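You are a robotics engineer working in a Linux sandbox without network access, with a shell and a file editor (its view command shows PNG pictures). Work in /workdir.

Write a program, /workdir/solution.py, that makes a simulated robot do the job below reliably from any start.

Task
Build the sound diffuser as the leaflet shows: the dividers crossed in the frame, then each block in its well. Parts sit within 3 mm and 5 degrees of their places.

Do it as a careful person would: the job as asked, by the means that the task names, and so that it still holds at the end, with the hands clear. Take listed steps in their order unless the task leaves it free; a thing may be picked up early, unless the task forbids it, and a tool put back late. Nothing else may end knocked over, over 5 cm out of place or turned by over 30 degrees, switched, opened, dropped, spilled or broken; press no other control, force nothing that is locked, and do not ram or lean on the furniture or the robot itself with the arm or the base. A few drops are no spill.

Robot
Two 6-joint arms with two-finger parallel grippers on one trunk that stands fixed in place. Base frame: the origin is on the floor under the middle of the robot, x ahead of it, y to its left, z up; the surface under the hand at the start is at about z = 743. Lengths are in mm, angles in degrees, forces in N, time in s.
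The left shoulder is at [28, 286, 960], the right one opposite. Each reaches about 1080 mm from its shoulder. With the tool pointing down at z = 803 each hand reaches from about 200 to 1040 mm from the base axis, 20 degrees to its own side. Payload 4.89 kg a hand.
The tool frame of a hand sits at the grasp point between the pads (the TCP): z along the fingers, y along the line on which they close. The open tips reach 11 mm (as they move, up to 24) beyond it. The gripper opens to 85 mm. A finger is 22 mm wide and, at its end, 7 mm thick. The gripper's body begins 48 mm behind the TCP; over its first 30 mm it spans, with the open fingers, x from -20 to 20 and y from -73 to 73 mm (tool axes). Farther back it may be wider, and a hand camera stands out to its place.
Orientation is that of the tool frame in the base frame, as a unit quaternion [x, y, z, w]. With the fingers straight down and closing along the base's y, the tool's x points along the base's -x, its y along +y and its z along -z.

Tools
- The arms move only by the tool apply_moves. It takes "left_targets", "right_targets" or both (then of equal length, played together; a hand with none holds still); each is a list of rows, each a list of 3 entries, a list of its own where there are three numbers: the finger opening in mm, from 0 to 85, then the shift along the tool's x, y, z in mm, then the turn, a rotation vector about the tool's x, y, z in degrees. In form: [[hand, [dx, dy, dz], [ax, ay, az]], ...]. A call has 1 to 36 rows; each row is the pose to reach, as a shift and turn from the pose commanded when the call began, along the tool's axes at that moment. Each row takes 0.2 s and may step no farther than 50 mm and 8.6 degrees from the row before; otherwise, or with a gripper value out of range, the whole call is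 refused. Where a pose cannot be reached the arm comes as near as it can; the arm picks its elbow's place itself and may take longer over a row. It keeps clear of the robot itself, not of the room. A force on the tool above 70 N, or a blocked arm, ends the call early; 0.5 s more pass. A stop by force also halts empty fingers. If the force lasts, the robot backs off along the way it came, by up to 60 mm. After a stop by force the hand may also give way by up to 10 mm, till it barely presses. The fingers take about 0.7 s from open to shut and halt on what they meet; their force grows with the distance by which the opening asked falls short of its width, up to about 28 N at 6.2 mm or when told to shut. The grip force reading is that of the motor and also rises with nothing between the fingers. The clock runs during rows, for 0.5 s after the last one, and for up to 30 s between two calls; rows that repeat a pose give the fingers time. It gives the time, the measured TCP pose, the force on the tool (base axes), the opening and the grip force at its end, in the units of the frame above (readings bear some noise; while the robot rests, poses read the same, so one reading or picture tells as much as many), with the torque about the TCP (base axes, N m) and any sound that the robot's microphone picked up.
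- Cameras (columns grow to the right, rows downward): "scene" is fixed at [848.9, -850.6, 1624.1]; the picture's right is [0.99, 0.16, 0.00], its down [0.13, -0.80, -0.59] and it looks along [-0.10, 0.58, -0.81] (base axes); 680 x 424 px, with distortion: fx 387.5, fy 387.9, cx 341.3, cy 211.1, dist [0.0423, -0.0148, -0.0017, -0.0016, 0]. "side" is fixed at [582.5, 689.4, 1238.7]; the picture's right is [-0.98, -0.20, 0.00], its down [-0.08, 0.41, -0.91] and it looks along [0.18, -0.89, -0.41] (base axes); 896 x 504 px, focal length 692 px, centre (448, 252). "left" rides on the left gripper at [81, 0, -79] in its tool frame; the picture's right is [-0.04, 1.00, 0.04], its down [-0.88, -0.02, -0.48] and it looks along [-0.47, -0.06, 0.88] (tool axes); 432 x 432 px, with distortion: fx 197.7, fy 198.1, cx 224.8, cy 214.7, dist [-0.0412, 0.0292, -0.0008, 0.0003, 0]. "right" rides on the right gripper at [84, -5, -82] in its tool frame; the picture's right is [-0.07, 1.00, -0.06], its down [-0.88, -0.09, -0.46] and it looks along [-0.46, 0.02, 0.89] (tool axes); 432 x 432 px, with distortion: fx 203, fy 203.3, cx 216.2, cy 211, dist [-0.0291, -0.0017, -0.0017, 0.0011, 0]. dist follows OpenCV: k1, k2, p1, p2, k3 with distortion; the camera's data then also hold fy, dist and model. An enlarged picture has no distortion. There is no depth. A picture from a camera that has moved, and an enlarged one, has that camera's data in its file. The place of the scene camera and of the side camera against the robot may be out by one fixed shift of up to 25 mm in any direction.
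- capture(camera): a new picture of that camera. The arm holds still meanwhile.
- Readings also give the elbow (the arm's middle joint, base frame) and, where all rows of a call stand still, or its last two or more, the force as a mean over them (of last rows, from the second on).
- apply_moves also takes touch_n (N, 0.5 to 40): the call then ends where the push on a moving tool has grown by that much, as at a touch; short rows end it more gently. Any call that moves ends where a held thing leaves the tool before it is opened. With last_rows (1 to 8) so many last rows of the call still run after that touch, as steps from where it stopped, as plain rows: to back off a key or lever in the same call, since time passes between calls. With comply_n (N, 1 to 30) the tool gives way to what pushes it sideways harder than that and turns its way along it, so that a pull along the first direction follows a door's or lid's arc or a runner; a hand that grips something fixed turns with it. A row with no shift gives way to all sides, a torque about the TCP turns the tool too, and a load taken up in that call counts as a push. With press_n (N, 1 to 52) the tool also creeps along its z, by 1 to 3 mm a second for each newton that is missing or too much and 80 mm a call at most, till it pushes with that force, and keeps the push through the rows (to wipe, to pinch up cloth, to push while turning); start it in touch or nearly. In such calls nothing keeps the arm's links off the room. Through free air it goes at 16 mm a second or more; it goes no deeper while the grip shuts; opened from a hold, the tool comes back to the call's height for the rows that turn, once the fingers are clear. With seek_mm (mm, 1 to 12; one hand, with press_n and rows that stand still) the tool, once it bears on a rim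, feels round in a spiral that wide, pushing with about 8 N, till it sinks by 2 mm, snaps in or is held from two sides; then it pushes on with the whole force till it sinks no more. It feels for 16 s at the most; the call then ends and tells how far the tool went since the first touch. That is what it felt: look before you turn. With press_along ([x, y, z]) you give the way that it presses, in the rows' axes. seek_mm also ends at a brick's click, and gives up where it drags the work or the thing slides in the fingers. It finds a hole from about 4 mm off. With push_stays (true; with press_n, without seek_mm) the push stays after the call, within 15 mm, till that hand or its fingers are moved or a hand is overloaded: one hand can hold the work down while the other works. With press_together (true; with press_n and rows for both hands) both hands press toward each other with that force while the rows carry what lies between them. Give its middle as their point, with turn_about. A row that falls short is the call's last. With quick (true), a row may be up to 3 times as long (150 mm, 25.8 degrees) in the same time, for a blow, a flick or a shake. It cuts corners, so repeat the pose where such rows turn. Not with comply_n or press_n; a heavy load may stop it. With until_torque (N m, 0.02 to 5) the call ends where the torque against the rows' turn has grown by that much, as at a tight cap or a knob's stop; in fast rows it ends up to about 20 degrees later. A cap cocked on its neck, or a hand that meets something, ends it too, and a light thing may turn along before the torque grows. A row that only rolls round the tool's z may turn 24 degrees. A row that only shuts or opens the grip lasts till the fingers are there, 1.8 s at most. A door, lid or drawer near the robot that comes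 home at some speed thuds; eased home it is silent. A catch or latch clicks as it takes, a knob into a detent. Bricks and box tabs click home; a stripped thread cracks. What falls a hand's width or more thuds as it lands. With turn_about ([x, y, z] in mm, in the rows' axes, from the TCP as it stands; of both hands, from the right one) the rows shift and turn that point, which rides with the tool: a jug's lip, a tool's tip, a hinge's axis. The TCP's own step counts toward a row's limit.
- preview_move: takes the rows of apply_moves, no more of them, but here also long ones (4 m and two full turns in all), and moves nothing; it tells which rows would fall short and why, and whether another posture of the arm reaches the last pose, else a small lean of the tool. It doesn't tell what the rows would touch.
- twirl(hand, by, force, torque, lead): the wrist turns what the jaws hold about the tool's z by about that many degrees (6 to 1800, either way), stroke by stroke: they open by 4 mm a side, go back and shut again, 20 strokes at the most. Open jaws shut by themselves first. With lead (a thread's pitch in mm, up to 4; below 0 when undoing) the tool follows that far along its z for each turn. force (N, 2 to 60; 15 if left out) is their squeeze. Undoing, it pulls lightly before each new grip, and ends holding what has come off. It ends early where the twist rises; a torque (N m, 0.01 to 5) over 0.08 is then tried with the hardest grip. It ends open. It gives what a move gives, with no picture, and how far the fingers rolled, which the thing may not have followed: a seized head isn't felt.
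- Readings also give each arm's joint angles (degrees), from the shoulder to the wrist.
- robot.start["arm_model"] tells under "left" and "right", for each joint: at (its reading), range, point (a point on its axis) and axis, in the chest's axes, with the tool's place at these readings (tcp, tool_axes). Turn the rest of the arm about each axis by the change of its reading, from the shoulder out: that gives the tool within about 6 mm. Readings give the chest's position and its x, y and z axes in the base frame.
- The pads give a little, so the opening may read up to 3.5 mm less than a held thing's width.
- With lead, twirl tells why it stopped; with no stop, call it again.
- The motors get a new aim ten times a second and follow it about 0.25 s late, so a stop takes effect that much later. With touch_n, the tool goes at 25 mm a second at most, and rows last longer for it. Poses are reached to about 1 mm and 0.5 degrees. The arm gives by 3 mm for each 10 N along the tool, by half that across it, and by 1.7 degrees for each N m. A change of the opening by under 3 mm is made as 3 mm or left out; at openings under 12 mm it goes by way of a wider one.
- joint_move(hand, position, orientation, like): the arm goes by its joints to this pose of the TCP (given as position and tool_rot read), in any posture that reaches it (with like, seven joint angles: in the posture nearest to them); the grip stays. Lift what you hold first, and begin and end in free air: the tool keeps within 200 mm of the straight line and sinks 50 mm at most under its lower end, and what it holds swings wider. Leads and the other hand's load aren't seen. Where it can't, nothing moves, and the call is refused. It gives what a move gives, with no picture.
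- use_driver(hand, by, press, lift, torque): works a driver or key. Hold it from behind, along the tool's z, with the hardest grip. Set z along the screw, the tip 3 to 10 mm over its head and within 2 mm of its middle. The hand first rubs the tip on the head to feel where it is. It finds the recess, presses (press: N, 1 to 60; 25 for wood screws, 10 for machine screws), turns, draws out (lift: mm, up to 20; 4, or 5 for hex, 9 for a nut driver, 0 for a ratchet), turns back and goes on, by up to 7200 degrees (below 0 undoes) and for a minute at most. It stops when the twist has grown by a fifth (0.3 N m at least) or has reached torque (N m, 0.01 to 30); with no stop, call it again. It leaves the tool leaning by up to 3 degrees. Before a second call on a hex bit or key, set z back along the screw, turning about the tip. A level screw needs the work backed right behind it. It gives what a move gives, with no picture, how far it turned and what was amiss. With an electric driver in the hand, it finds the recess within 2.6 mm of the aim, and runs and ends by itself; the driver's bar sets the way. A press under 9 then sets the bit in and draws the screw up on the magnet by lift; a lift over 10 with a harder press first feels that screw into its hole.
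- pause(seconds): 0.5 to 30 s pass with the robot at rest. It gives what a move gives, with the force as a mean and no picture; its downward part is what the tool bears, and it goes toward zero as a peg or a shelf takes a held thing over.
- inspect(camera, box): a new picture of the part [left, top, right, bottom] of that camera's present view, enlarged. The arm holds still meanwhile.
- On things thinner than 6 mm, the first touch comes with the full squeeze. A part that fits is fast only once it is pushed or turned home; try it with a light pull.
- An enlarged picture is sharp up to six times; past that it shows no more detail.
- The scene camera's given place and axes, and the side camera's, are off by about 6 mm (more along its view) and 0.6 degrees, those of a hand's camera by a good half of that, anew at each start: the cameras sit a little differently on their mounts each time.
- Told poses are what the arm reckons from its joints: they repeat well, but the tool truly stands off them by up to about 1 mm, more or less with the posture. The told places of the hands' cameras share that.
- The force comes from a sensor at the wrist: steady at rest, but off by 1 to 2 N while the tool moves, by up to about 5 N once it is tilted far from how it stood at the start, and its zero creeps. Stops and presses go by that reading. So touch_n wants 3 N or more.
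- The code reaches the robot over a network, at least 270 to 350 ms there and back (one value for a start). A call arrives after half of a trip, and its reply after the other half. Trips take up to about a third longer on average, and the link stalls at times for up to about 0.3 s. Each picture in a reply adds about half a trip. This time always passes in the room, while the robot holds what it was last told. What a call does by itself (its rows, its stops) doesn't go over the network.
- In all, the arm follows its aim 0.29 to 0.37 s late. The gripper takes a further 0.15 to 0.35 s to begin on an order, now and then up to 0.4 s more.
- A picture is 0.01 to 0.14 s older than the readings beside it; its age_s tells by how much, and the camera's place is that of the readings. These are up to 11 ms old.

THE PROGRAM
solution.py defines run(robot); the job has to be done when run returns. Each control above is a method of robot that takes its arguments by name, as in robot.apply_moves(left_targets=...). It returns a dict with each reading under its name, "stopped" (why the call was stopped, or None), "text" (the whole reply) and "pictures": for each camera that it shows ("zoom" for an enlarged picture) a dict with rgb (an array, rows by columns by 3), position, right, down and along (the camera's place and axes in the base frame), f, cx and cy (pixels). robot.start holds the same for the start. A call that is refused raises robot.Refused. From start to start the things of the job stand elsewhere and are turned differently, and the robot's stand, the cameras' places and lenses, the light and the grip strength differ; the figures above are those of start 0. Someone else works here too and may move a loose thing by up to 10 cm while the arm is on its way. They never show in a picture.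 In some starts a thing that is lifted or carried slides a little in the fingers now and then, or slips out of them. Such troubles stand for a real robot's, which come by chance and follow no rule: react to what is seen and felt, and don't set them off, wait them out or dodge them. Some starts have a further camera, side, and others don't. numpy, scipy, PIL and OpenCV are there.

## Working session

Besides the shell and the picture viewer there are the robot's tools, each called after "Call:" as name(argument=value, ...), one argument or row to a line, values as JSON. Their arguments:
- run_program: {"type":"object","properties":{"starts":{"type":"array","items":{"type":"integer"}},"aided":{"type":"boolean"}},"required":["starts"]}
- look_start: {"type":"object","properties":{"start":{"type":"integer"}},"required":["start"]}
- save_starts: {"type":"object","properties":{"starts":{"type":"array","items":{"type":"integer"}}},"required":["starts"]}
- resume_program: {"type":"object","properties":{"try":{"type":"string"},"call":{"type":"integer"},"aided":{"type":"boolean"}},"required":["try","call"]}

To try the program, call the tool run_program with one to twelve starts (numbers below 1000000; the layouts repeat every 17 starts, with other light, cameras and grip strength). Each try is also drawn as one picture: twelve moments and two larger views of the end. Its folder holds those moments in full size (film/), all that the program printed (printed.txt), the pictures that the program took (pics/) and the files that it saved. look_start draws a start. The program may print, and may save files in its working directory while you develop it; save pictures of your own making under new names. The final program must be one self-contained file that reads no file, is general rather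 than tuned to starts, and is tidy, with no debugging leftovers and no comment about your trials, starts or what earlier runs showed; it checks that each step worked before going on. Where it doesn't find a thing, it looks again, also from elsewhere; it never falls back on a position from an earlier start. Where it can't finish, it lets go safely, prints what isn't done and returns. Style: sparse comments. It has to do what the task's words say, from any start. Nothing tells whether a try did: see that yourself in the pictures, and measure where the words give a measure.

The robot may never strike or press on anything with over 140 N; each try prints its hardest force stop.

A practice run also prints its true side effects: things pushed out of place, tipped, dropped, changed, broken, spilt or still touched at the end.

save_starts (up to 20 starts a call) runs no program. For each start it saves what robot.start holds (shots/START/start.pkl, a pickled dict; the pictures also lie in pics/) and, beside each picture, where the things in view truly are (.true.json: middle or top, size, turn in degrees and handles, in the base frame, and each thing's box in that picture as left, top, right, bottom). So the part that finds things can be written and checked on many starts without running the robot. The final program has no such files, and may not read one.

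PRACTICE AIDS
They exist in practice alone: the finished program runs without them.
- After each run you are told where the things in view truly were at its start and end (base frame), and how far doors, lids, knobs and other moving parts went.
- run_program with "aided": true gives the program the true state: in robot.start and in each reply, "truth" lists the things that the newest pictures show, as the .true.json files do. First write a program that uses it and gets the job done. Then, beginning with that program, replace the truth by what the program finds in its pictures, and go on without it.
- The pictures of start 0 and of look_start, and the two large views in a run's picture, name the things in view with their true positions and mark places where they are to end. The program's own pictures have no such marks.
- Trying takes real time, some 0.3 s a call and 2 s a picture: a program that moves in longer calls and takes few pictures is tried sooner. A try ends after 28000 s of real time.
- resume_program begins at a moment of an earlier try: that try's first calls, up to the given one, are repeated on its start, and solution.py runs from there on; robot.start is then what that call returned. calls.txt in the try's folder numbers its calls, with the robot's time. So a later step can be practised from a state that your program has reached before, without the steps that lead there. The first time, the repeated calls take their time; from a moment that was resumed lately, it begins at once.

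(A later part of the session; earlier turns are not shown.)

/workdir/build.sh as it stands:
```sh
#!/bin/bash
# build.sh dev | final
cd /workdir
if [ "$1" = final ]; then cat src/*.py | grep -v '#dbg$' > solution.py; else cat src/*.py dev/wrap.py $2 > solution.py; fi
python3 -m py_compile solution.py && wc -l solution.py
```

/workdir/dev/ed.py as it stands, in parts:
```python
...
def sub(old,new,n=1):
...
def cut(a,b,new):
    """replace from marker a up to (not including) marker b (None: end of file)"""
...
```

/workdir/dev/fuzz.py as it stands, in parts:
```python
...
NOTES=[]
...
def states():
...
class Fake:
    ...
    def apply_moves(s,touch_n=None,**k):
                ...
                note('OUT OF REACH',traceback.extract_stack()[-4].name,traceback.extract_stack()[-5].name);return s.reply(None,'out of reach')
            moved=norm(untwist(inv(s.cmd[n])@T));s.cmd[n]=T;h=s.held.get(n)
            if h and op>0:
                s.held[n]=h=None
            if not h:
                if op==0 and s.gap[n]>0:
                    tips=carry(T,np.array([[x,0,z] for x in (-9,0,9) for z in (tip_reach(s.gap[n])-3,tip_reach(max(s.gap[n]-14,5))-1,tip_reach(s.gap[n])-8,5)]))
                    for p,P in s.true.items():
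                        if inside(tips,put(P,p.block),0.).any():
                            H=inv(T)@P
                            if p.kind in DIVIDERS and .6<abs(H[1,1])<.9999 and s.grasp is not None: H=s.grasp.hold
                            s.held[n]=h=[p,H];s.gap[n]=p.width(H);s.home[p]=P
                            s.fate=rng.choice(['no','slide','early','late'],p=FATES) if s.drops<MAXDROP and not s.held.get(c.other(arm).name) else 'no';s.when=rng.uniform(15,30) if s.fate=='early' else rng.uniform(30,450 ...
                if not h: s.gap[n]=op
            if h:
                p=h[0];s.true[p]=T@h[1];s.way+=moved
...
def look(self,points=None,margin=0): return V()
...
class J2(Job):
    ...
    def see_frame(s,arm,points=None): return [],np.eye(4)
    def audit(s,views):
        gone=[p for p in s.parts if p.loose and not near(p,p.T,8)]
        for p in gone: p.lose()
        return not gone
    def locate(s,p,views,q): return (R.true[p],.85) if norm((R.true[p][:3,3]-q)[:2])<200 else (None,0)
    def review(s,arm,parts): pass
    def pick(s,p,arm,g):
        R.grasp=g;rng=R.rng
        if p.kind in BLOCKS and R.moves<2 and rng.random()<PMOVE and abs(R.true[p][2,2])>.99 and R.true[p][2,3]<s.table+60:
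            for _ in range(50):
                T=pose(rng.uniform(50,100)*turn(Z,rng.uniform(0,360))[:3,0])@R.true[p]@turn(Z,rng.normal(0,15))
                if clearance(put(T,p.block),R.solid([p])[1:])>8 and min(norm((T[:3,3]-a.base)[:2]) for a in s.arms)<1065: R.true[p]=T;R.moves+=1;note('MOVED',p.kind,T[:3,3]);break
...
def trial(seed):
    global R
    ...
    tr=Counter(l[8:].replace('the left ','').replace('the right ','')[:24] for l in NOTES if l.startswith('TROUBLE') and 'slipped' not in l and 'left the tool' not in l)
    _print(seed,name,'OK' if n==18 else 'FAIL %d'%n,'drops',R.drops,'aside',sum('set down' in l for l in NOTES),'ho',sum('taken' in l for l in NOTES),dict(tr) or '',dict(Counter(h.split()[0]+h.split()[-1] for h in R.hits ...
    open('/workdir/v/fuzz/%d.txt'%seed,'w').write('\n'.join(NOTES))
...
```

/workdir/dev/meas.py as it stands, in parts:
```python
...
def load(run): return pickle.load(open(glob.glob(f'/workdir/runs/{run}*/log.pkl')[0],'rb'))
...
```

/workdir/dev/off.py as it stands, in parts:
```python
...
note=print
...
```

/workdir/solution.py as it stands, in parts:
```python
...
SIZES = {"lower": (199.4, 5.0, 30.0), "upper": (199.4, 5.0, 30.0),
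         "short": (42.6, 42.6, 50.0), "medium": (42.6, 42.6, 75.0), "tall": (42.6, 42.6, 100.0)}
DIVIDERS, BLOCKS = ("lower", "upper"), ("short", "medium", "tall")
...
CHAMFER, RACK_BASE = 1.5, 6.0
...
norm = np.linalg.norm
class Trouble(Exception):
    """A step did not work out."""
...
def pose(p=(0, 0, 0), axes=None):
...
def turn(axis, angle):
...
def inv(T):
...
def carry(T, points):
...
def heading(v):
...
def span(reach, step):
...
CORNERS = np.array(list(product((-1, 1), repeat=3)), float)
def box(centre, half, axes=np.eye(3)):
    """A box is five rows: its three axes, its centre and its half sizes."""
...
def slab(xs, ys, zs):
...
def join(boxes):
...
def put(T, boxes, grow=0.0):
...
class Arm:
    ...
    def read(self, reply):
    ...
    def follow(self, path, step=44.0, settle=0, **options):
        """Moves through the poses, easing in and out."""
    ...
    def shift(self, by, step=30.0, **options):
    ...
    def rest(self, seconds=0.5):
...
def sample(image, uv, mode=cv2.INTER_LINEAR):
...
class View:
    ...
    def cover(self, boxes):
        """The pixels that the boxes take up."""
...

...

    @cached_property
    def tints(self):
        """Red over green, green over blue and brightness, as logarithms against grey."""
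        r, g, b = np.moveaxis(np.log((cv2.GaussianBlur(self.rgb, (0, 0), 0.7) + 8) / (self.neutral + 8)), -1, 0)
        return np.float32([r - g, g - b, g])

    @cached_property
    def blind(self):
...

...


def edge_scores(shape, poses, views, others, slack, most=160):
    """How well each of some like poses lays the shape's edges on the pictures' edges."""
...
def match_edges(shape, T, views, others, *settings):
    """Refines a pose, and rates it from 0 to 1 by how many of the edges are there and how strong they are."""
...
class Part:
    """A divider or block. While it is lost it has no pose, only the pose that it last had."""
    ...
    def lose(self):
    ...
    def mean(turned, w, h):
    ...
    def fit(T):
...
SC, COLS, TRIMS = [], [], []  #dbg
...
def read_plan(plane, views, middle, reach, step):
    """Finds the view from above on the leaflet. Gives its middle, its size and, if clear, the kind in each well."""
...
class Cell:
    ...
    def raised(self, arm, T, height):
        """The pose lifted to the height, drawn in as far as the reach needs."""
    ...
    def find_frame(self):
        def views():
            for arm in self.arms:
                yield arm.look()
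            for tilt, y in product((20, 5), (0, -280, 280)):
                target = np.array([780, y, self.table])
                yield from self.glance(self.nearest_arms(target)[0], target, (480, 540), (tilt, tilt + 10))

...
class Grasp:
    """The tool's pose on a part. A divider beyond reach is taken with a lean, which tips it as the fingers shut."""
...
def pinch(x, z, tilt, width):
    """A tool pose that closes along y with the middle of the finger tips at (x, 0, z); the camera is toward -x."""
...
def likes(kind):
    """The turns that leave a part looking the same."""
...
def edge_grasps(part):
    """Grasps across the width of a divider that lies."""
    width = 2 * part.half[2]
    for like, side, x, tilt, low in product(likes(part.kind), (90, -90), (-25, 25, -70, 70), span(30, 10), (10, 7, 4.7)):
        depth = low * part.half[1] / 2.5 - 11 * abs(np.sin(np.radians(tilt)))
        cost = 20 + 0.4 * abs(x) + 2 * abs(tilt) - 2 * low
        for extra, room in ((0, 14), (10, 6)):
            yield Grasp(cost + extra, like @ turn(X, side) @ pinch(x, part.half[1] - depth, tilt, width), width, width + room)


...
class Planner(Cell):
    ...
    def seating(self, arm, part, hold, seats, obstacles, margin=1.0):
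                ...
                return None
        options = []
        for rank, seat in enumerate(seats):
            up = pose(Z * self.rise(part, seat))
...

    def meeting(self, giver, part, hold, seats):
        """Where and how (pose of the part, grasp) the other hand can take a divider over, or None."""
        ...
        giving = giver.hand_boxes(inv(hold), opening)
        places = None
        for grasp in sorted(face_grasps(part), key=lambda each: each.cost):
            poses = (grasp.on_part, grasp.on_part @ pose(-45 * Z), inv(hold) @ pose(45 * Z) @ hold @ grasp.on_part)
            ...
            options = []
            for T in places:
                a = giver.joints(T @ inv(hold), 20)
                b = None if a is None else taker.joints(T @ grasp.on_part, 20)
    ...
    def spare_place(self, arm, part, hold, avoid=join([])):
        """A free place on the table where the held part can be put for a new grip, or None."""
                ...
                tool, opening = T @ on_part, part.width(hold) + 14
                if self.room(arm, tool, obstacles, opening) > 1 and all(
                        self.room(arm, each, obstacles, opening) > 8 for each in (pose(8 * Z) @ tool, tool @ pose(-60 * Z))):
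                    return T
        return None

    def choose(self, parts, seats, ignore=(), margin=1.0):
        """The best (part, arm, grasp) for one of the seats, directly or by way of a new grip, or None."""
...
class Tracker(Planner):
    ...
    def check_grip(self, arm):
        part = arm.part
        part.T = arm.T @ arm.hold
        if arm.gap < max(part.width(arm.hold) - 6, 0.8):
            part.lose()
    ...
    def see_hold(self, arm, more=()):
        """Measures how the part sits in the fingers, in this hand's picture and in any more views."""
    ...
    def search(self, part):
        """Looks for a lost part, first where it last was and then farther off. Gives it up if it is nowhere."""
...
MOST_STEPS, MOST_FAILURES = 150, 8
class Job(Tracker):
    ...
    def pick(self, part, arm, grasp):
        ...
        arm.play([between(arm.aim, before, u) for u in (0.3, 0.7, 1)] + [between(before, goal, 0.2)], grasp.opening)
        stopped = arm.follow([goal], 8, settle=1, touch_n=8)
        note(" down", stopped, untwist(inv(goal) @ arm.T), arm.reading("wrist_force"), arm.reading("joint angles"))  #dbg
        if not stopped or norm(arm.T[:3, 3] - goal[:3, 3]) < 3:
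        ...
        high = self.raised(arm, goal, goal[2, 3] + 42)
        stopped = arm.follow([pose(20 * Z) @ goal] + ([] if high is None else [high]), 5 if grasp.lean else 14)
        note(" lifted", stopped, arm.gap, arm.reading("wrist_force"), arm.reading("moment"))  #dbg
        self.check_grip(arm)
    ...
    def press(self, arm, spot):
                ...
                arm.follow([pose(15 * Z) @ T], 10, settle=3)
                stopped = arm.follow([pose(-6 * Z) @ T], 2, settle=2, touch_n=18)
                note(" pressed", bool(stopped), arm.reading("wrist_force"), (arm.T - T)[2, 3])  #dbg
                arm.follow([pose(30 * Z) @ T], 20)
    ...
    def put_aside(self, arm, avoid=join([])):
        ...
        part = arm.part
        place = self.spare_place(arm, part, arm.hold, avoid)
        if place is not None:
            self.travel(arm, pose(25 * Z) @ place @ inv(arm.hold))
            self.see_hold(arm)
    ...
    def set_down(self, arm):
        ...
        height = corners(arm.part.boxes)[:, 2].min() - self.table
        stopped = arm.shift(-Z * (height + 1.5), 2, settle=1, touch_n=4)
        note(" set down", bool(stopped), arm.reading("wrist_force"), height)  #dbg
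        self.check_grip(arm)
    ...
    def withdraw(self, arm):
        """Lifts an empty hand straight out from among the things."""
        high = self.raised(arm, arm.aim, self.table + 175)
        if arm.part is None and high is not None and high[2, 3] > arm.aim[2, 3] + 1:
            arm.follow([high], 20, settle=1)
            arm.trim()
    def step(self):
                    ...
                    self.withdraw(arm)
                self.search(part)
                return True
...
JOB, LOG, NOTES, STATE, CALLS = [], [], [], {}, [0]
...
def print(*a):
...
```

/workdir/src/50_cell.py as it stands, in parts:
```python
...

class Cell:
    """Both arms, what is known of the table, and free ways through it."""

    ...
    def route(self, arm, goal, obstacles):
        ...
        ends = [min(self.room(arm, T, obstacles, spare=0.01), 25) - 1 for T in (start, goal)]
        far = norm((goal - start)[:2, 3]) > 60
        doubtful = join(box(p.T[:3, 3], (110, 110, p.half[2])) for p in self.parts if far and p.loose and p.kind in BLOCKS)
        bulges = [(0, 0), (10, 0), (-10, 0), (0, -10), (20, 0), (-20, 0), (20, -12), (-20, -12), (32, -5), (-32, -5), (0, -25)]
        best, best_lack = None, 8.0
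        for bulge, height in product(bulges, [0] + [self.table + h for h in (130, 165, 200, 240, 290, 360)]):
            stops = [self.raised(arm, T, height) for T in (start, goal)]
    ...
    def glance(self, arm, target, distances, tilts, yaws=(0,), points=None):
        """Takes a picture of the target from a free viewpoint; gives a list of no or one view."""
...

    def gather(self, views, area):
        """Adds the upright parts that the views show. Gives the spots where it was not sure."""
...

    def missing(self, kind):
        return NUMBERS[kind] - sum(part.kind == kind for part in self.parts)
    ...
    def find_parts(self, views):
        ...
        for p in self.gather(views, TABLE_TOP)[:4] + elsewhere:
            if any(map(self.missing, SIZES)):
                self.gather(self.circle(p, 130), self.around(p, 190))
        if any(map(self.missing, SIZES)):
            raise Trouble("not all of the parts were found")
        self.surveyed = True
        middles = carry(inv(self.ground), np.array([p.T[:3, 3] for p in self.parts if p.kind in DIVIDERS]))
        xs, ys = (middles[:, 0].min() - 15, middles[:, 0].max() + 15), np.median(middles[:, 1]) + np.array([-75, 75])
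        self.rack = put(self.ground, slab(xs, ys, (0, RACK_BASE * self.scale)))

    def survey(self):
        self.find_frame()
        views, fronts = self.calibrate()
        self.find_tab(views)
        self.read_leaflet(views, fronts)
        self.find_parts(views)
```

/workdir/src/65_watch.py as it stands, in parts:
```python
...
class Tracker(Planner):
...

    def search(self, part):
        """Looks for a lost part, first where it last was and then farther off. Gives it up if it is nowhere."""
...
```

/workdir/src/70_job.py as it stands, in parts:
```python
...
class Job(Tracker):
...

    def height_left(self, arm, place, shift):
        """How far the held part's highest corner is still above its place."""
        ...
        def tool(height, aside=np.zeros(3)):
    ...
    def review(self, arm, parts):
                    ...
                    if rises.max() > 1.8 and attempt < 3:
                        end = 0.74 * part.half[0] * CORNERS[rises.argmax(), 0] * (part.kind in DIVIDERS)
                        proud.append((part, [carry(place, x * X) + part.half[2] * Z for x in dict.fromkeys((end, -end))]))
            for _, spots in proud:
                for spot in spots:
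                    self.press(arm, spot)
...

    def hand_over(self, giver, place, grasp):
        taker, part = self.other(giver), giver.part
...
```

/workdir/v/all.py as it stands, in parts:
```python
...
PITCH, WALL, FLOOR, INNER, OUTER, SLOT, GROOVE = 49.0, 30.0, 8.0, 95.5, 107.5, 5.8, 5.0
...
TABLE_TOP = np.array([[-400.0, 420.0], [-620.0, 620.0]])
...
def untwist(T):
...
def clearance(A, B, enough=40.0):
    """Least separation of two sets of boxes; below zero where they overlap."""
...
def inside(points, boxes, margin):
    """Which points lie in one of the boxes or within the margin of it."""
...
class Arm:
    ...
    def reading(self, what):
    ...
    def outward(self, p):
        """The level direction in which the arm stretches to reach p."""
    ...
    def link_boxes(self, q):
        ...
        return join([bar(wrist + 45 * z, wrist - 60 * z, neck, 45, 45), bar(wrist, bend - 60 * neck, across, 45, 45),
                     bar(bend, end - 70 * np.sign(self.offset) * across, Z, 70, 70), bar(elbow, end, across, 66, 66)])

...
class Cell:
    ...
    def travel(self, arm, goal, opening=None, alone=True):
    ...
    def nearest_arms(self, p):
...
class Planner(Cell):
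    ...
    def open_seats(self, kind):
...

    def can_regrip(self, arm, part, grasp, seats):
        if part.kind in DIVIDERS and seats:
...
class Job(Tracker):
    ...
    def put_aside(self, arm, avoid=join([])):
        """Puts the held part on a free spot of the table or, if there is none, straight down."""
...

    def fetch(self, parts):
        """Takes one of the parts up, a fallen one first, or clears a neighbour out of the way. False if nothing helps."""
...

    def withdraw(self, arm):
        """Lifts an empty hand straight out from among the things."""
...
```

```bash
cd /workdir && python3 - <<'E'
exec(open('dev/ed.py').read())
sub("end - 70 * np.sign(self.offset) * across","end - 70 * across")
sub('''                for arm in self.arms:
                    self.withdraw(arm)
                self.search(part)''','''                self.search(part)''')
sub('''                for arm in self.arms:
                    arm.rest()
''','''                for arm in self.arms:
                    arm.rest()
                    self.withdraw(arm)
''')
sub('''        """Lifts an empty hand straight out from among the things."""
        high = self.raised(arm, arm.aim, self.table + 175)
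        if arm.part is None and high is not None and high[2, 3] > arm.aim[2, 3] + 1:
''','''        """Lifts a hand straight out from among the things."""
        high = self.raised(arm, arm.aim, self.table + 175)
        if high is not None and high[2, 3] > arm.aim[2, 3] + 1:
''')
sub('''        place = self.spare_place(arm, part, arm.hold, avoid)
        if place is not None:
''','''        place = self.spare_place(arm, part, arm.hold, avoid) if part.failures < MOST_FAILURES + 3 else None
        if place is not None:
''')
sub('''        part = arm.part
        self.see_hold(arm)
        seats =''','''        part = self.current = arm.part
        self.see_hold(arm)
        seats =''')
# leftovers that served only the notes
sub('''        stopped = arm.follow([goal], 8, settle=1, touch_n=8)
        note(" down", stopped, ''','''        arm.follow([goal], 8, settle=1, touch_n=8)
        note(" down", ''')
sub('''        stopped = arm.follow([pose(20 * Z) @ goal] + ([] if high is None else [high]), 5 if grasp.lean else 14)
        note(" lifted", stopped, ''','''        arm.follow([pose(20 * Z) @ goal] + ([] if high is None else [high]), 5 if grasp.lean else 14)
        note(" lifted", ''')
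sub('''                stopped = arm.follow([pose(-6 * Z) @ T], 2, settle=2, touch_n=18)
                note(" pressed", bool(stopped), ''','''                arm.follow([pose(-6 * Z) @ T], 2, settle=2, touch_n=18)
                note(" pressed", ''')
sub('''        stopped = arm.shift(-Z * (height + 1.5), 2, settle=1, touch_n=4)
        note(" set down", bool(stopped), ''','''        arm.shift(-Z * (height + 1.5), 2, settle=1, touch_n=4)
        note(" set down", ''')
E
python3 - <<'E'
exec(open('/workdir/dev/off.py').read())
for n,st,J in pickle.load(open('/workdir/v/states.pkl','rb')):
    class R: start=st
    print(n,[(a.offset.round(),a.base.round().tolist()) for a in Job(R).arms]) if n[-1] in '0235' else 0
E
./build.sh final; python3 -m pyflakes solution.py 2>&1 | head; awk 'length>120 {print NR": "length}' solution.py | wc -l; grep -n "share" solution.py | wc -l; grep -n "islice\|groupby\|suppress\|\bY\b" solution.py | wc -l
```

```text
013_start102 [(np.float64(-134.0), [60.0, 420.0, 960.0]), (np.float64(134.0), [60.0, -420.0, 960.0])]
013_start103 [(np.float64(-134.0), [60.0, 420.0, 960.0]), (np.float64(134.0), [60.0, -420.0, 960.0])]
013_start105 [(np.float64(-134.0), [60.0, 420.0, 960.0]), (np.float64(134.0), [60.0, -420.0, 960.0])]
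013_start115 [(np.float64(-134.0), [60.0, 420.0, 960.0]), (np.float64(134.0), [60.0, -420.0, 960.0])]
014_start0 [(np.float64(-134.0), [60.0, 420.0, 960.0]), (np.float64(134.0), [60.0, -420.0, 960.0])]
014_start10 [(np.float64(-134.0), [60.0, 420.0, 960.0]), (np.float64(134.0), [60.0, -420.0, 960.0])]
014_start12 [(np.float64(-134.0), [60.0, 420.0, 960.0]), (np.float64(134.0), [60.0, -420.0, 960.0])]
014_start2 [(np.float64(-134.0), [60.0, 420.0, 960.0]), (np.float64(134.0), [60.0, -420.0, 960.0])]
1967 solution.py
python3.13: No module named pyflakes
23
38
19
```

```bash
cd /workdir && python3 - <<'E'
exec(open('dev/ed.py').read())
sub("end - 70 * across","end + 70 * self.side * across")
E
./build.sh final; awk 'length>120 {print}' solution.py; echo; grep -n "share" solution.py | cut -c1-140
```

```text
1967 solution.py
    moved = match_edges(part.shape, poses[edge_scores(part.shape, poses, views, others, 0.7).argmax()], views, others, freedom)
    quarter = np.vstack([np.c_[u, 0 * u + width / 2], np.c_[0 * v + length / 2, v], np.c_[beyond, 0 * beyond + width / 2]])
        score = cv2.filter2D(field @ np.float32([np.cos(2 * a), np.sin(2 * a)]), -1, kernel, borderType=cv2.BORDER_CONSTANT)
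    ink = np.float32(np.where(count > 0, cv2.morphologyEx(ink, cv2.MORPH_CLOSE, np.ones((int(5 / step) | 1,) * 2)), 0.5))
        if typical and (nearest == chosen[:, None]).mean(1).min() > 0.85 and sample(np.float32(count), uv).mean(1).min() > 0.9:
        doubtful = join(box(p.T[:3, 3], (110, 110, p.half[2])) for p in self.parts if far and p.loose and p.kind in BLOCKS)
        bulges = [(0, 0), (10, 0), (-10, 0), (0, -10), (20, 0), (-20, 0), (20, -12), (-20, -12), (32, -5), (-32, -5), (0, -25)]
                self.leaflet = put(self.ground @ pose((130, 0, 0)) @ turn(Y, -60), slab((0, 340), (-350, 350), (-150, 0)))
                for view in self.glance(arm, carry(self.frame, ahead * (X + Z / 2)), distance + np.array([0, 40, 80, 130]),
        shares = [np.concatenate([red[view.cover(put(self.frame @ side, tab))] for view, red in zip(views, reds)]).mean()
                found, size, plan = read_plan(plane, [arm.look(carry(plane, found + CORNERS * (60, 60, 0)))], found, (65, 65), 0.5)
    for like, side, x, tilt, low in product(likes(part.kind), (90, -90), (-25, 25, -70, 70), span(30, 10), (10, 7, 4.7)):
            yield Grasp(cost + extra, like @ turn(X, side) @ pinch(x, part.half[1] - depth, tilt, width), width, width + room)
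            if all(self.room(arm, stop, obstacles, grasp.opening, 0.3) > least + (1 + 3 * margin) * u * u for u, stop in stops):
        tops = [p.T[2, 3] + p.half[2] for p in self.parts if p.seat is not None and norm(p.T[:2, 3] - place[:2, 3]) < 90]
            places = places or [pose((self.frame[0, 3] - back, 0, self.table + height)) @ turn(Z, yaw) @ turn(Y, pitch) @ turn(X, roll)
                        self.room(arm, each, obstacles, opening) > 8 for each in (pose(8 * Z) @ tool, tool @ pose(-60 * Z))):
            arm.follow([pose(Z * (arm.aim - tool(0))[2, 3]) @ tool(0, aside), tool(-1, aside)], 2.5, settle=2, touch_n=5)
            T = pose(spot) @ turn(Z, out) @ turn(Y, -tilt) @ turn(Z, heading(self.frame[:, 0]) - out + yaw) @ pinch(0, 0, 0, 0)
                        proud.append((part, [carry(place, x * X) + part.half[2] * Z for x in dict.fromkeys((end, -end))]))
        return [p for kind in kinds for p in self.parts if p.kind == kind and p.seat is None and p.failures < MOST_FAILURES]
        """Takes one of the parts up, a fallen one first, or clears a neighbour out of the way. False if nothing helps."""
            choice = distance < 130 and (distance < 25 or self.choose([part], seats, [other])) and self.choose([other], [])

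567:    """Refines a pose. freedom: its spread along and about its own axes. Also gives the share of edges found."""
594:    T, share = fit_edges(shape, T, views, others, *settings)
595:    return T, (share + edge_scores(shape, T[None], views, others, 0, 999)[0]) / 2
621:    """The frame's pose as this one picture has it, and the share of its edges that were found."""
769:    """Fits a part that may have slid between the pads. Gives its pose and the share of its edges found."""
777:    first, share = fit(tool @ hold)
782:        if share < enough:
788:                if more > share + 0.02:
789:                    best, share = T, more
790:    return best, share
1178:                    T, share = fit_frame(view, self.frame if rough is None else rough, self.scale, 21)
1179:                    if share > 0.65:
1203:        shares = [np.concatenate([red[view.cover(put(self.frame @ side, tab))] for view, red in zip(views, reds)]).mean()
1205:        self.facing = sides[np.argmax(shares)]
1255:        for T, share, kind in sorted(fits, key=lambda fit: -fit[1]):
1258:                found.T, share = self.sight(found, T, views, 1.5)
1259:                if share > 0.63:
1563:            T, share = fit_held(part, arm.T, arm.hold, views, self.screens(part))
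1565:            if share > 0.35:
1568:            if share > 0.75 or share > 0.5 and slide < 5:
1581:        T, share = fit_edges(frame_shape(self.scale), self.frame, [view], others, (1, 1, 0.7, 0.05, 0.05, 0.2),
1583:        return ([view], T @ inv(self.frame)) if share > 0.5 else ([], np.eye(4))
1601:                    T, share = settle(part, part.T, clear, others)
1602:                    if share < 0.43:
1604:                    elif len(clear) > 2 and share > 0.6:
1652:        best, best_share = None, 0.0
1660:                T, share = self.locate(part, views, p)
1661:                if share > best_share:
1662:                    best, best_share = T, share
1663:                if not 0.4 < share < 0.75:
1666:            if best_share > (0.68 if k == 0 else 0.62 if k < len(spots) - 1 else 0.5):
1692:        T, share = settle(part, part.T, [arm.look(corners(part.boxes), 25)], self.screens(part), 4.5)
1693:        if share < 0.5 - 0.1 * part.failures:
1696:        if share > 0.5:
1801:                    T, share = fit_seated(part, place, views, others)
1803:                    if share < 0.35 or attempt == 3 and rises.mean() > 2.8:
1823:        T, share = fit_edges(part.shape, part.T, views, join([]), (2, 2, 0.5, 0.2, 0.5, 0.5), (3, 2, 1, 0.5))
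1825:        stopped = taker.follow([(T if share > 0.4 else part.T) @ grasp.on_part], 8, settle=1, touch_n=8)
```

```bash
cd /workdir && python3 - <<'E'
exec(open('dev/ed.py').read())
import re
sub('''    moved = match_edges(part.shape, poses[edge_scores(part.shape, poses, views, others, 0.7).argmax()], views, others, freedom)
    return max(stayed, moved, key=lambda fit: fit[1])''','''    rough = poses[edge_scores(part.shape, poses, views, others, 0.7).argmax()]
    return max(stayed, match_edges(part.shape, rough, views, others, freedom), key=lambda fit: fit[1])''')
sub('''    quarter = np.vstack([np.c_[u, 0 * u + width / 2], np.c_[0 * v + length / 2, v], np.c_[beyond, 0 * beyond + width / 2]])
''','''    quarter = np.array([*product(u, [width / 2]), *product([length / 2], v), *product(beyond, [width / 2])])
''')
sub('''        score = cv2.filter2D(field @ np.float32([np.cos(2 * a), np.sin(2 * a)]), -1, kernel, borderType=cv2.BORDER_CONSTANT)
''','''        aligned = field @ np.float32([np.cos(2 * a), np.sin(2 * a)])
        score = cv2.filter2D(aligned, -1, kernel, borderType=cv2.BORDER_CONSTANT)
''')
sub('''    ink = np.float32(np.where(count > 0, cv2.morphologyEx(ink, cv2.MORPH_CLOSE, np.ones((int(5 / step) | 1,) * 2)), 0.5))
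''','''    ink = cv2.morphologyEx(ink, cv2.MORPH_CLOSE, np.ones((int(5 / step) | 1,) * 2))
    ink = np.float32(np.where(count > 0, ink, 0.5))
''')
sub('''        if typical and (nearest == chosen[:, None]).mean(1).min() > 0.85 and sample(np.float32(count), uv).mean(1).min() > 0.9:
''','''        all_seen = sample(np.float32(count), uv).mean(1).min() > 0.9
        if typical and all_seen and (nearest == chosen[:, None]).mean(1).min() > 0.85:
''')
sub('''        far = norm((goal - start)[:2, 3]) > 60
        doubtful = join(box(p.T[:3, 3], (110, 110, p.half[2])) for p in self.parts if far and p.loose and p.kind in BLOCKS)
        bulges = [(0, 0), (10, 0), (-10, 0), (0, -10), (20, 0), (-20, 0), (20, -12), (-20, -12), (32, -5), (-32, -5), (0, -25)]
''','''        movable = [p for p in self.parts if p.loose and p.kind in BLOCKS and norm((goal - start)[:2, 3]) > 60]
        doubtful = join(box(p.T[:3, 3], (110, 110, p.half[2])) for p in movable)
''')
sub("product(bulges, [0]","product(BULGES, [0]")
sub('''class Cell:
''','''# Detours: how far the first two joints swing aside half way.
BULGES = ((0, 0), (10, 0), (-10, 0), (0, -10), (20, 0), (-20, 0), (20, -12), (-20, -12), (32, -5), (-32, -5), (0, -25))


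class Cell:
''')
sub('''                self.leaflet = put(self.ground @ pose((130, 0, 0)) @ turn(Y, -60), slab((0, 340), (-350, 350), (-150, 0)))
''','''                behind = self.ground @ pose(130 * X) @ turn(Y, -60)
                self.leaflet = put(behind, slab((0, 340), (-350, 350), (-150, 0)))
''')
sub('''                for view in self.glance(arm, carry(self.frame, ahead * (X + Z / 2)), distance + np.array([0, 40, 80, 130]),
                                        tilt + np.arange(0, 41, 10), (yaw * arm.side,), points):
''','''                target, distances = carry(self.frame, ahead * (X + Z / 2)), distance + np.array([0, 40, 80, 130])
                for view in self.glance(arm, target, distances, tilt + np.arange(0, 41, 10), (yaw * arm.side,), points):
''')
sub('''        shares = [np.concatenate([red[view.cover(put(self.frame @ side, tab))] for view, red in zip(views, reds)]).mean()
                  for side in sides]
''','''        places = [put(self.frame @ side, tab) for side in sides]
        shares = [np.hstack([red[view.cover(place)] for view, red in zip(views, reds)]).mean() for place in places]
''')
sub('''                found, size, plan = read_plan(plane, [arm.look(carry(plane, found + CORNERS * (60, 60, 0)))], found, (65, 65), 0.5)
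''','''                enlarged = arm.look(carry(plane, found + CORNERS * (60, 60, 0)))
                found, size, plan = read_plan(plane, [enlarged], found, (65, 65), 0.5)
''')
sub('''    width = 2 * part.half[2]
    for like, side, x, tilt, low in product(likes(part.kind), (90, -90), (-25, 25, -70, 70), span(30, 10), (10, 7, 4.7)):
        depth = low * part.half[1] / 2.5 - 11 * abs(np.sin(np.radians(tilt)))
        cost = 20 + 0.4 * abs(x) + 2 * abs(tilt) - 2 * low
        for extra, room in ((0, 14), (10, 6)):
            yield Grasp(cost + extra, like @ turn(X, side) @ pinch(x, part.half[1] - depth, tilt, width), width, width + room)
''','''    width, faces = 2 * part.half[2], [like @ turn(X, side) for like in likes(part.kind) for side in (90, -90)]
    for face, x, tilt, low in product(faces, (-25, 25, -70, 70), span(30, 10), (10, 7, 4.7)):
        depth = low * part.half[1] / 2.5 - 11 * abs(np.sin(np.radians(tilt)))
        cost = 20 + 0.4 * abs(x) + 2 * abs(tilt) - 2 * low
        for extra, room in ((0, 14), (10, 6)):
            yield Grasp(cost + extra, face @ pinch(x, part.half[1] - depth, tilt, width), width, width + room)
''')
sub('''            if all(self.room(arm, stop, obstacles, grasp.opening, 0.3) > least + (1 + 3 * margin) * u * u for u, stop in stops):
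''','''            if all(self.room(arm, stop, obstacles, grasp.opening, 0.3) > least + (1 + 3 * margin) * u * u
                   for u, stop in stops):
''')
sub('''        tops = [p.T[2, 3] + p.half[2] for p in self.parts if p.seat is not None and norm(p.T[:2, 3] - place[:2, 3]) < 90]
''','''        tops = [p.T[2, 3] + p.half[2] for p in self.parts if p.seat is not None and norm((p.T - place)[:2, 3]) < 90]
''')
sub('''        places = None
        for grasp in sorted(face_grasps''','''        for grasp in sorted(face_grasps''')
cut('''            places = places or [pose((self''','''            options = []
            for T in places:''','')
sub('''            for T in places:
                a = giver''','''            for T in self.meeting_places:
                a = giver''')
sub('''    def meeting(self, giver''','''    @cached_property
    def meeting_places(self):
        spots = product(self.frame[0, 3] - np.array([210, 120]), (0,), self.table + np.array([180, 280]))
        return [pose(p) @ turn(Z, yaw) @ turn(Y, pitch) @ turn(X, roll)
                for p, yaw, roll, pitch in product(spots, range(0, 360, 30), span(90, 45), (0, -20, 20))]

    def meeting(self, giver''')
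sub('''                if self.room(arm, tool, obstacles, opening) > 1 and all(
                        self.room(arm, each, obstacles, opening) > 8 for each in (pose(8 * Z) @ tool, tool @ pose(-60 * Z))):
''','''                stops = ((tool, 1), (pose(8 * Z) @ tool, 8), (tool @ pose(-60 * Z), 8))
                if all(self.room(arm, stop, obstacles, opening) > least for stop, least in stops):
''')
sub('''            arm.follow([pose(Z * (arm.aim - tool(0))[2, 3]) @ tool(0, aside), tool(-1, aside)], 2.5, settle=2, touch_n=5)
''','''            above = pose(Z * (arm.aim - tool(0))[2, 3]) @ tool(0, aside)
            arm.follow([above, tool(-1, aside)], 2.5, settle=2, touch_n=5)
''')
sub('''            T = pose(spot) @ turn(Z, out) @ turn(Y, -tilt) @ turn(Z, heading(self.frame[:, 0]) - out + yaw) @ pinch(0, 0, 0, 0)
''','''            spin = heading(self.frame[:, 0]) - out + yaw
            T = pose(spot) @ turn(Z, out) @ turn(Y, -tilt) @ turn(Z, spin) @ pinch(0, 0, 0, 0)
''')
sub('''                        end = 0.74 * part.half[0] * CORNERS[rises.argmax(), 0] * (part.kind in DIVIDERS)
                        proud.append((part, [carry(place, x * X) + part.half[2] * Z for x in dict.fromkeys((end, -end))]))
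''','''                        end = 0.74 * part.half[0] * CORNERS[rises.argmax(), 0]
                        xs = (end, -end) if part.kind in DIVIDERS else (0,)
                        proud.append((part, [carry(place, x * X) + part.half[2] * Z for x in xs]))
''')
sub('''        return [p for kind in kinds for p in self.parts if p.kind == kind and p.seat is None and p.failures < MOST_FAILURES]
''','''        left = [p for p in self.parts if p.seat is None and p.failures < MOST_FAILURES]
        return [p for kind in kinds for p in left if p.kind == kind]
''')
sub('''"""Takes one of the parts up, a fallen one first, or clears a neighbour out of the way. False if nothing helps."""''','''"""Takes one of the parts up, a fallen one first, or clears a neighbour away. False if nothing helps."""''')
sub('''            choice = distance < 130 and (distance < 25 or self.choose([part], seats, [other])) and self.choose([other], [])
''','''            in_the_way = distance < 25 or distance < 130 and self.choose([part], seats, [other])
            choice = in_the_way and self.choose([other], [])
''')
# parts that the survey does not find are searched for like lost ones
sub('''        if any(map(self.missing, SIZES)):
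            raise Trouble("not all of the parts were found")
        self.surveyed = True
        middles = carry(inv(self.ground), np.array([p.T[:3, 3] for p in self.parts if p.kind in DIVIDERS]))
''','''        middles = np.array([(inv(self.ground) @ p.T)[:3, 3] for p in self.parts if p.kind in DIVIDERS])
        if not len(middles):
            raise Trouble("the dividers were not found")
''')
sub('''        self.rack = put(self.ground, slab(xs, ys, (0, RACK_BASE * self.scale)))
''','''        self.rack = put(self.ground, slab(xs, ys, (0, RACK_BASE * self.scale)))
        for kind in SIZES:
            for _ in range(self.missing(kind)):
                self.parts.append(Part(kind, self.ground, self.scale))
                self.parts[-1].lose()
        self.surveyed = True
''')
def rename(path,a,b):
    s=open(path).read();i=s.index(a);j=s.index(b,i) if b else len(s)
    open(path,'w').write(s[:i]+re.sub(r'(?<!")\bshare\b','rating',s[i:j]).replace('best_share','best_rating')+s[j:])
rename('src/50_cell.py','def gather','def missing')
rename('src/65_watch.py','def audit','def locate')
rename('src/65_watch.py','def search',None)
rename('src/70_job.py','def pick','def height_left')
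rename('src/70_job.py','def review','def hand_over')
E
./build.sh final; awk 'length>120 {print}' solution.py; grep -n -B3 "^def find_leaflet" solution.py; python3 - <<'E'
import ast,re
s=open('/workdir/solution.py').read();t=ast.parse(s)
for n in ast.walk(t):
    if isinstance(n,(ast.FunctionDef,ast.ClassDef)):
        if len(re.findall(r'\b'+n.name+r'\b',s))<2 and n.name not in('run','__init__'): print('unused',n.name)
    if isinstance(n,ast.FunctionDef):
        st={x.id for x in ast.walk(n) if isinstance(x,ast.Name) and isinstance(x.ctx,ast.Store)}|{a.arg for a in n.args.args};ld={x.id for x in ast.walk(n) if isinstance(x,ast.Name) and isinstance(x.ctx,ast.Load)}
        if st-ld-{'_','self'}: print(n.name,st-ld-{'_','self'})
for n in t.body:
    if isinstance(n,(ast.Assign,ast.ImportFrom)):
        for x in ast.walk(n):
            nm=x.id if isinstance(x,ast.Name) else x.name if isinstance(x,ast.alias) else None
            if nm and len(re.findall(r'\b'+nm+r'\b',s))<2: print('unused',nm)
print(re.findall(r'.*\b(?:note|SC|COLS|TRIMS|JOB)\b.*',s), len(re.findall(r'\n\n\n\n',s)))
E
export OMP_NUM_THREADS=1; python3 dev/fuzz.py "[0,155]"
```

```text
1987 solution.py
922-    return max(fits, key=lambda fit: fit[1])
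923-
924-
925:def find_leaflet(ground, views):
[] 0
0 013_start102 FAIL 2 drops 4 aside 69 ho 1    258s
155 013_start103 OK drops 4 aside 1 ho 0    25s
```

```bash
cd /workdir && grep -E "DROP|TROUBLE|clearing|^pick|search" v/fuzz/0.txt | head -40 | cut -c1-130
```

```text
pick lower right [879.65 100.23 765.74] share 0.90 moved [0. 0. 0. 0. 0. 0.] lean 0 cost 8.0
pick lower right [919.65  89.74 763.88] share 0.90 moved [0. 0. 0. 0. 0. 0.] lean 0 cost 24.0
DROP late lower [ 17.02 141.85   2.65] up 0.0
TROUBLE the right arm was stopped on its way: the held thing left the tool
TROUBLE a lower part slipped from the fingers
search lower 0 170 5 0.85 [916.37 -42.42 746.46  89.16 -14.42 -14.42]
pick lower right [1037.23   59.51  763.63] share 0.90 moved [0. 0. 0. 0. 0. 0.] lean -15 cost 134.0
clearing upper 4.42
pick upper left [840.89 110.7  765.47] share 0.90 moved [0. 0. 0. 0. 0. 0.] lean 0 cost 0.0
clearing upper 7.27
pick upper right [957.88  79.69 766.18] share 0.90 moved [0. 0. 0. 0. 0. 0.] lean 0 cost 31.0
clearing upper 9.96
pick upper right [996.94  69.56 764.44] share 0.90 moved [0. 0. 0. 0. 0. 0.] lean -3 cost 74.0
search upper 0 170 5 0.85 [996.94  69.56 758.34  -2.56  -1.96  75.  ]
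clearing upper 9.99
pick upper right [996.94  69.56 758.34] share 0.90 moved [0. 0. 0. 0. 0. 0.] lean 0 cost 39.0
search upper 0 170 5 0.85 [996.94  69.56 758.34  -2.56  -1.96  75.  ]
clearing upper 9.99
pick upper right [996.94  69.56 758.34] share 0.90 moved [0. 0. 0. 0. 0. 0.] lean 0 cost 39.0
search upper 0 170 5 0.85 [996.94  69.56 758.34  -2.56  -1.96  75.  ]
clearing upper 9.99
pick upper right [996.94  69.56 758.34] share 0.90 moved [0. 0. 0. 0. 0. 0.] lean 0 cost 39.0
search upper 0 170 5 0.85 [996.94  69.56 758.34  -2.56  -1.96  75.  ]
clearing upper 9.99
pick upper right [996.94  69.56 758.34] share 0.90 moved [0. 0. 0. 0. 0. 0.] lean 0 cost 39.0
search upper 0 170 5 0.85 [996.94  69.56 758.34  -2.56  -1.96  75.  ]
clearing upper 9.99
pick upper right [996.94  69.56 758.34] share 0.90 moved [0. 0. 0. 0. 0. 0.] lean 0 cost 39.0
search upper 0 170 5 0.85 [996.94  69.56 758.34  -2.56  -1.96  75.  ]
clearing upper 9.99
pick upper right [996.94  69.56 758.34] share 0.90 moved [0. 0. 0. 0. 0. 0.] lean 0 cost 39.0
search upper 0 170 5 0.85 [996.94  69.56 758.34  -2.56  -1.96  75.  ]
clearing upper 9.99
pick upper right [996.94  69.56 758.34] share 0.90 moved [0. 0. 0. 0. 0. 0.] lean 0 cost 39.0
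search upper 0 170 5 0.85 [996.94  69.56 758.34  -2.56  -1.96  75.  ]
clearing upper 9.99
pick upper right [996.94  69.56 758.34] share 0.90 moved [0. 0. 0. 0. 0. 0.] lean 0 cost 39.0
DROP early upper [ 66.79 270.51  14.54] up 1.0
TROUBLE a upper part slipped from the fingers
search upper 0 170 5 0.85 [996.94  69.56 758.34  -2.56  -1.96  75.  ]
```

```bash
cd /workdir && python3 - <<'E'
exec(open('dev/ed.py').read())
cut('''    def fetch(self, parts):''','''    def withdraw(''','''    def drag(self, part, seats):
        """Slides a lying part, under the shut finger tips, to where it can be grasped. False if there is no way."""
        found = self.dragging(part, seats) if abs(part.T[2, 2]) < 0.97 else None
        if found is None:
            return False
        arm, T, way = found
        self.travel(arm, pose(30 * Z) @ T, 0)
        arm.follow([pose(8 * Z) @ T], 10, settle=3)
        arm.follow([pose(-5 * Z) @ T], 1, settle=2, touch_n=5)
        arm.shift(way - Z, 8)
        note(" dragged", part.kind, way, arm.reading("wrist_force"), (arm.T - T)[2, 3])  #dbg
        part.lose()
        arm.shift(30 * Z)
        self.withdraw(arm)
        return True

    def clear(self, part, seats):
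        """Puts a neighbour that is in the way of the part aside. False if there is none."""
        others = [(clearance(part.boxes, p.boxes, 130), p) for p in self.parts if p.loose and p is not part]
        avoid = put(part.T, part.block, 110)
        for distance, other in sorted(others, key=lambda each: each[0]):
            in_the_way = distance < 25 or distance < 130 and self.choose([part], seats, [other])
            choice = in_the_way and self.choose([other], [])
            if choice and self.spare_place(choice[1], other, choice[2].hold, avoid) is not None:
                note("clearing", other.kind, distance)  #dbg
                if self.pick(*choice):
                    self.see_hold(choice[1])
                    self.put_aside(choice[1], avoid)
                return True
        return False

    def fetch(self, parts):
        """Takes one of the parts up, a fallen one first, or makes room for that. False if nothing helps."""
        seats = self.open_seats(parts[0].kind)
        fallen = [p for p in parts if abs(p.T[2, 2]) < 0.97 or abs(inv(self.frame) @ p.T)[:2, 3].max() < OUTER + 20]
        choice = (self.choose(fallen, seats) or self.choose([p for p in parts if p not in fallen], seats)
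                  or self.choose(parts, seats, margin=0.25))
        if choice is not None:
            self.pick(*choice)
            return True
        for part in parts:
            self.current = part
            if self.drag(part, seats) or self.clear(part, seats):
                part.failures += 0.5
                return True
        return False

''')
sub('''    def can_regrip(self''','''    def dragging(self, part, seats):
        """How (arm, tool pose on the part, shift) a part can be slid to where it can be grasped, or None."""
        up = abs(part.T[2, :3]).argmax()
        top = part.T[:3, 3] + Z * part.half[up] / abs(part.T[2, up])
        angles = heading(part.T[:, part.half.argmax()]) + np.arange(0, 360, 15)
        for distance, arm in product((50, 100, 160, 230), self.nearest_arms(top)):
            obstacles, out = self.obstacles(arm, [self.other(arm), part]), heading(arm.outward(top))
            tools = [pose(top + 11 * np.sin(np.radians(tilt)) * Z) @ turn(Z, out + yaw) @ turn(Y, -tilt) @ turn(Z, spin)
                     @ pinch(0, 0, 0, 0) for tilt, yaw, spin in product(range(0, 61, 15), (0, 30, -30), (0, 90, -90))]
            for way in (distance * turn(Z, angle)[:3, 0] for angle in angles):
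                steps = [pose(u * way + 3 * Z) for u in np.linspace(0, 1, distance // 20 + 1)]
                moved = Part(part.kind, pose(way) @ part.T, self.scale)
                if (abs(inv(self.ground) @ moved.T)[:2, 3] > TABLE_TOP[:, 1] - 80).any() or any(
                        clearance(put(step @ part.T, part.block), obstacles) < -1 for step in steps[1:]):
                    continue
                steps += [pose(30 * Z), pose(way + 30 * Z)]
                free = (T for T in tools if all(self.room(arm, step @ T, obstacles, 0) > 2 for step in steps))
                for T in islice(free, 1):
                    if self.choose([moved], seats, [part], 2.0) is not None:
                        return arm, T, way
        return None

    def can_regrip(self''')
s=open('dev/fuzz.py').read()
s=s.replace("    def review(s,arm,parts): pass\n","""    def review(s,arm,parts): pass
    def dragging(s,p,seats):
        r=super().dragging(p,seats)
        if r: R.true[p]=pose(r[2])@R.true[p]
        return r
""").replace("'ho',sum(","'drag',sum('dragged' in l for l in NOTES),'clear',sum('clearing' in l for l in NOTES),'ho',sum(")
s=s.replace("if inside(tips,put(P,p.block),0.).any():","if inside(tips,put(P,p.block),1.).any() and p is c.current and traceback.extract_stack()[-3].name=='grip':")
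open('dev/fuzz.py','w').write(s)
E
export OMP_NUM_THREADS=1; python3 dev/t16.py "[0,110,128,107]" > v/f1.txt & python3 dev/t16.py "[132,144,149,129]"; wait; cat v/f1.txt
```

```text
132 013_start102 OK drops 4 aside 1 drag 1 clear 1 ho 1  {'HITshift/drag': 4}  31s
144 014_start0 FAIL 2 drops 3 aside 1 drag 0 clear 3 ho 0    46s
  upper [-300.    240.      2.66] long axis [ 1.   -0.09  0.  ]
    left 456 2.0327651197043224 56 3 pad 0 [ 625. 1200.   50.]
    right 583 2.0327651197043224 112 3 pad 0 [ 625. 1200.   50.]
  lower [106.13 274.78  16.66] long axis [-0.05  1.    0.  ]
    left 236 -14.740547944667096 0 0 knuck 12 [106.03   2.66  15.95]
    right 45 -21.872440271189543 0 0 crank 12 [106.03   2.66  15.95]
149 014_start14 OK drops 4 aside 0 drag 1 clear 0 ho 0  {'HITshift/drag': 4}  24s
129 014_start4 OK drops 3 aside 0 drag 0 clear 0 ho 1    23s
0 013_start102 OK drops 3 aside 1 drag 1 clear 0 ho 2  {'HITshift/drag': 8}  27s
110 013_start102 FAIL 2 drops 2 aside 0 drag 0 clear 0 ho 1    6s
  lower [148.41  84.59   2.65] long axis [-0.09  1.    0.  ]
    left 10 -28.67971706803378 0 0 w1 12 [105.82   2.65  15.92]
    right 207 -23.33620673558073 0 0 w1 5 [  6.37 114.1   25.  ]
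128 014_start2 OK drops 4 aside 3 drag 1 clear 0 ho 1  {'HITshift/drag': 3}  34s
107 014_start4 OK drops 4 aside 0 drag 0 clear 0 ho 2    25s
```

```bash
cd /workdir && sed -i 's/^SEED, MAXDROP, PDROP = .*/SEED, MAXDROP, PDROP = 2, 5, (0.14, 0.2)/' dev/drop.py && sed -i 's/and len(poses) > 5 \\/and len(poses) > 5 and norm((poses[-1] - poses[0])[:2, 3]) > 80 \\/' dev/drop.py && cat dev/drop.py > dev/drop2.py && cat >> dev/drop2.py <<'E'

PDROP = (0.25, 0.3)
_fetch, DRAGGED = Job.fetch, []
def fetch(self, parts):
    for p in parts:
        if "truth" in self.robot.start and abs(p.T[2, 2]) < 0.97 and p not in DRAGGED:
            DRAGGED.append(p); note("FORCED DRAG", p.kind, untwist(p.T))
            if self.drag(p, self.open_seats(p.kind)): return True
    return _fetch(self, parts)
Job.fetch = fetch
E
./build.sh dev dev/drop2.py
```

```text
2142 solution.py
```

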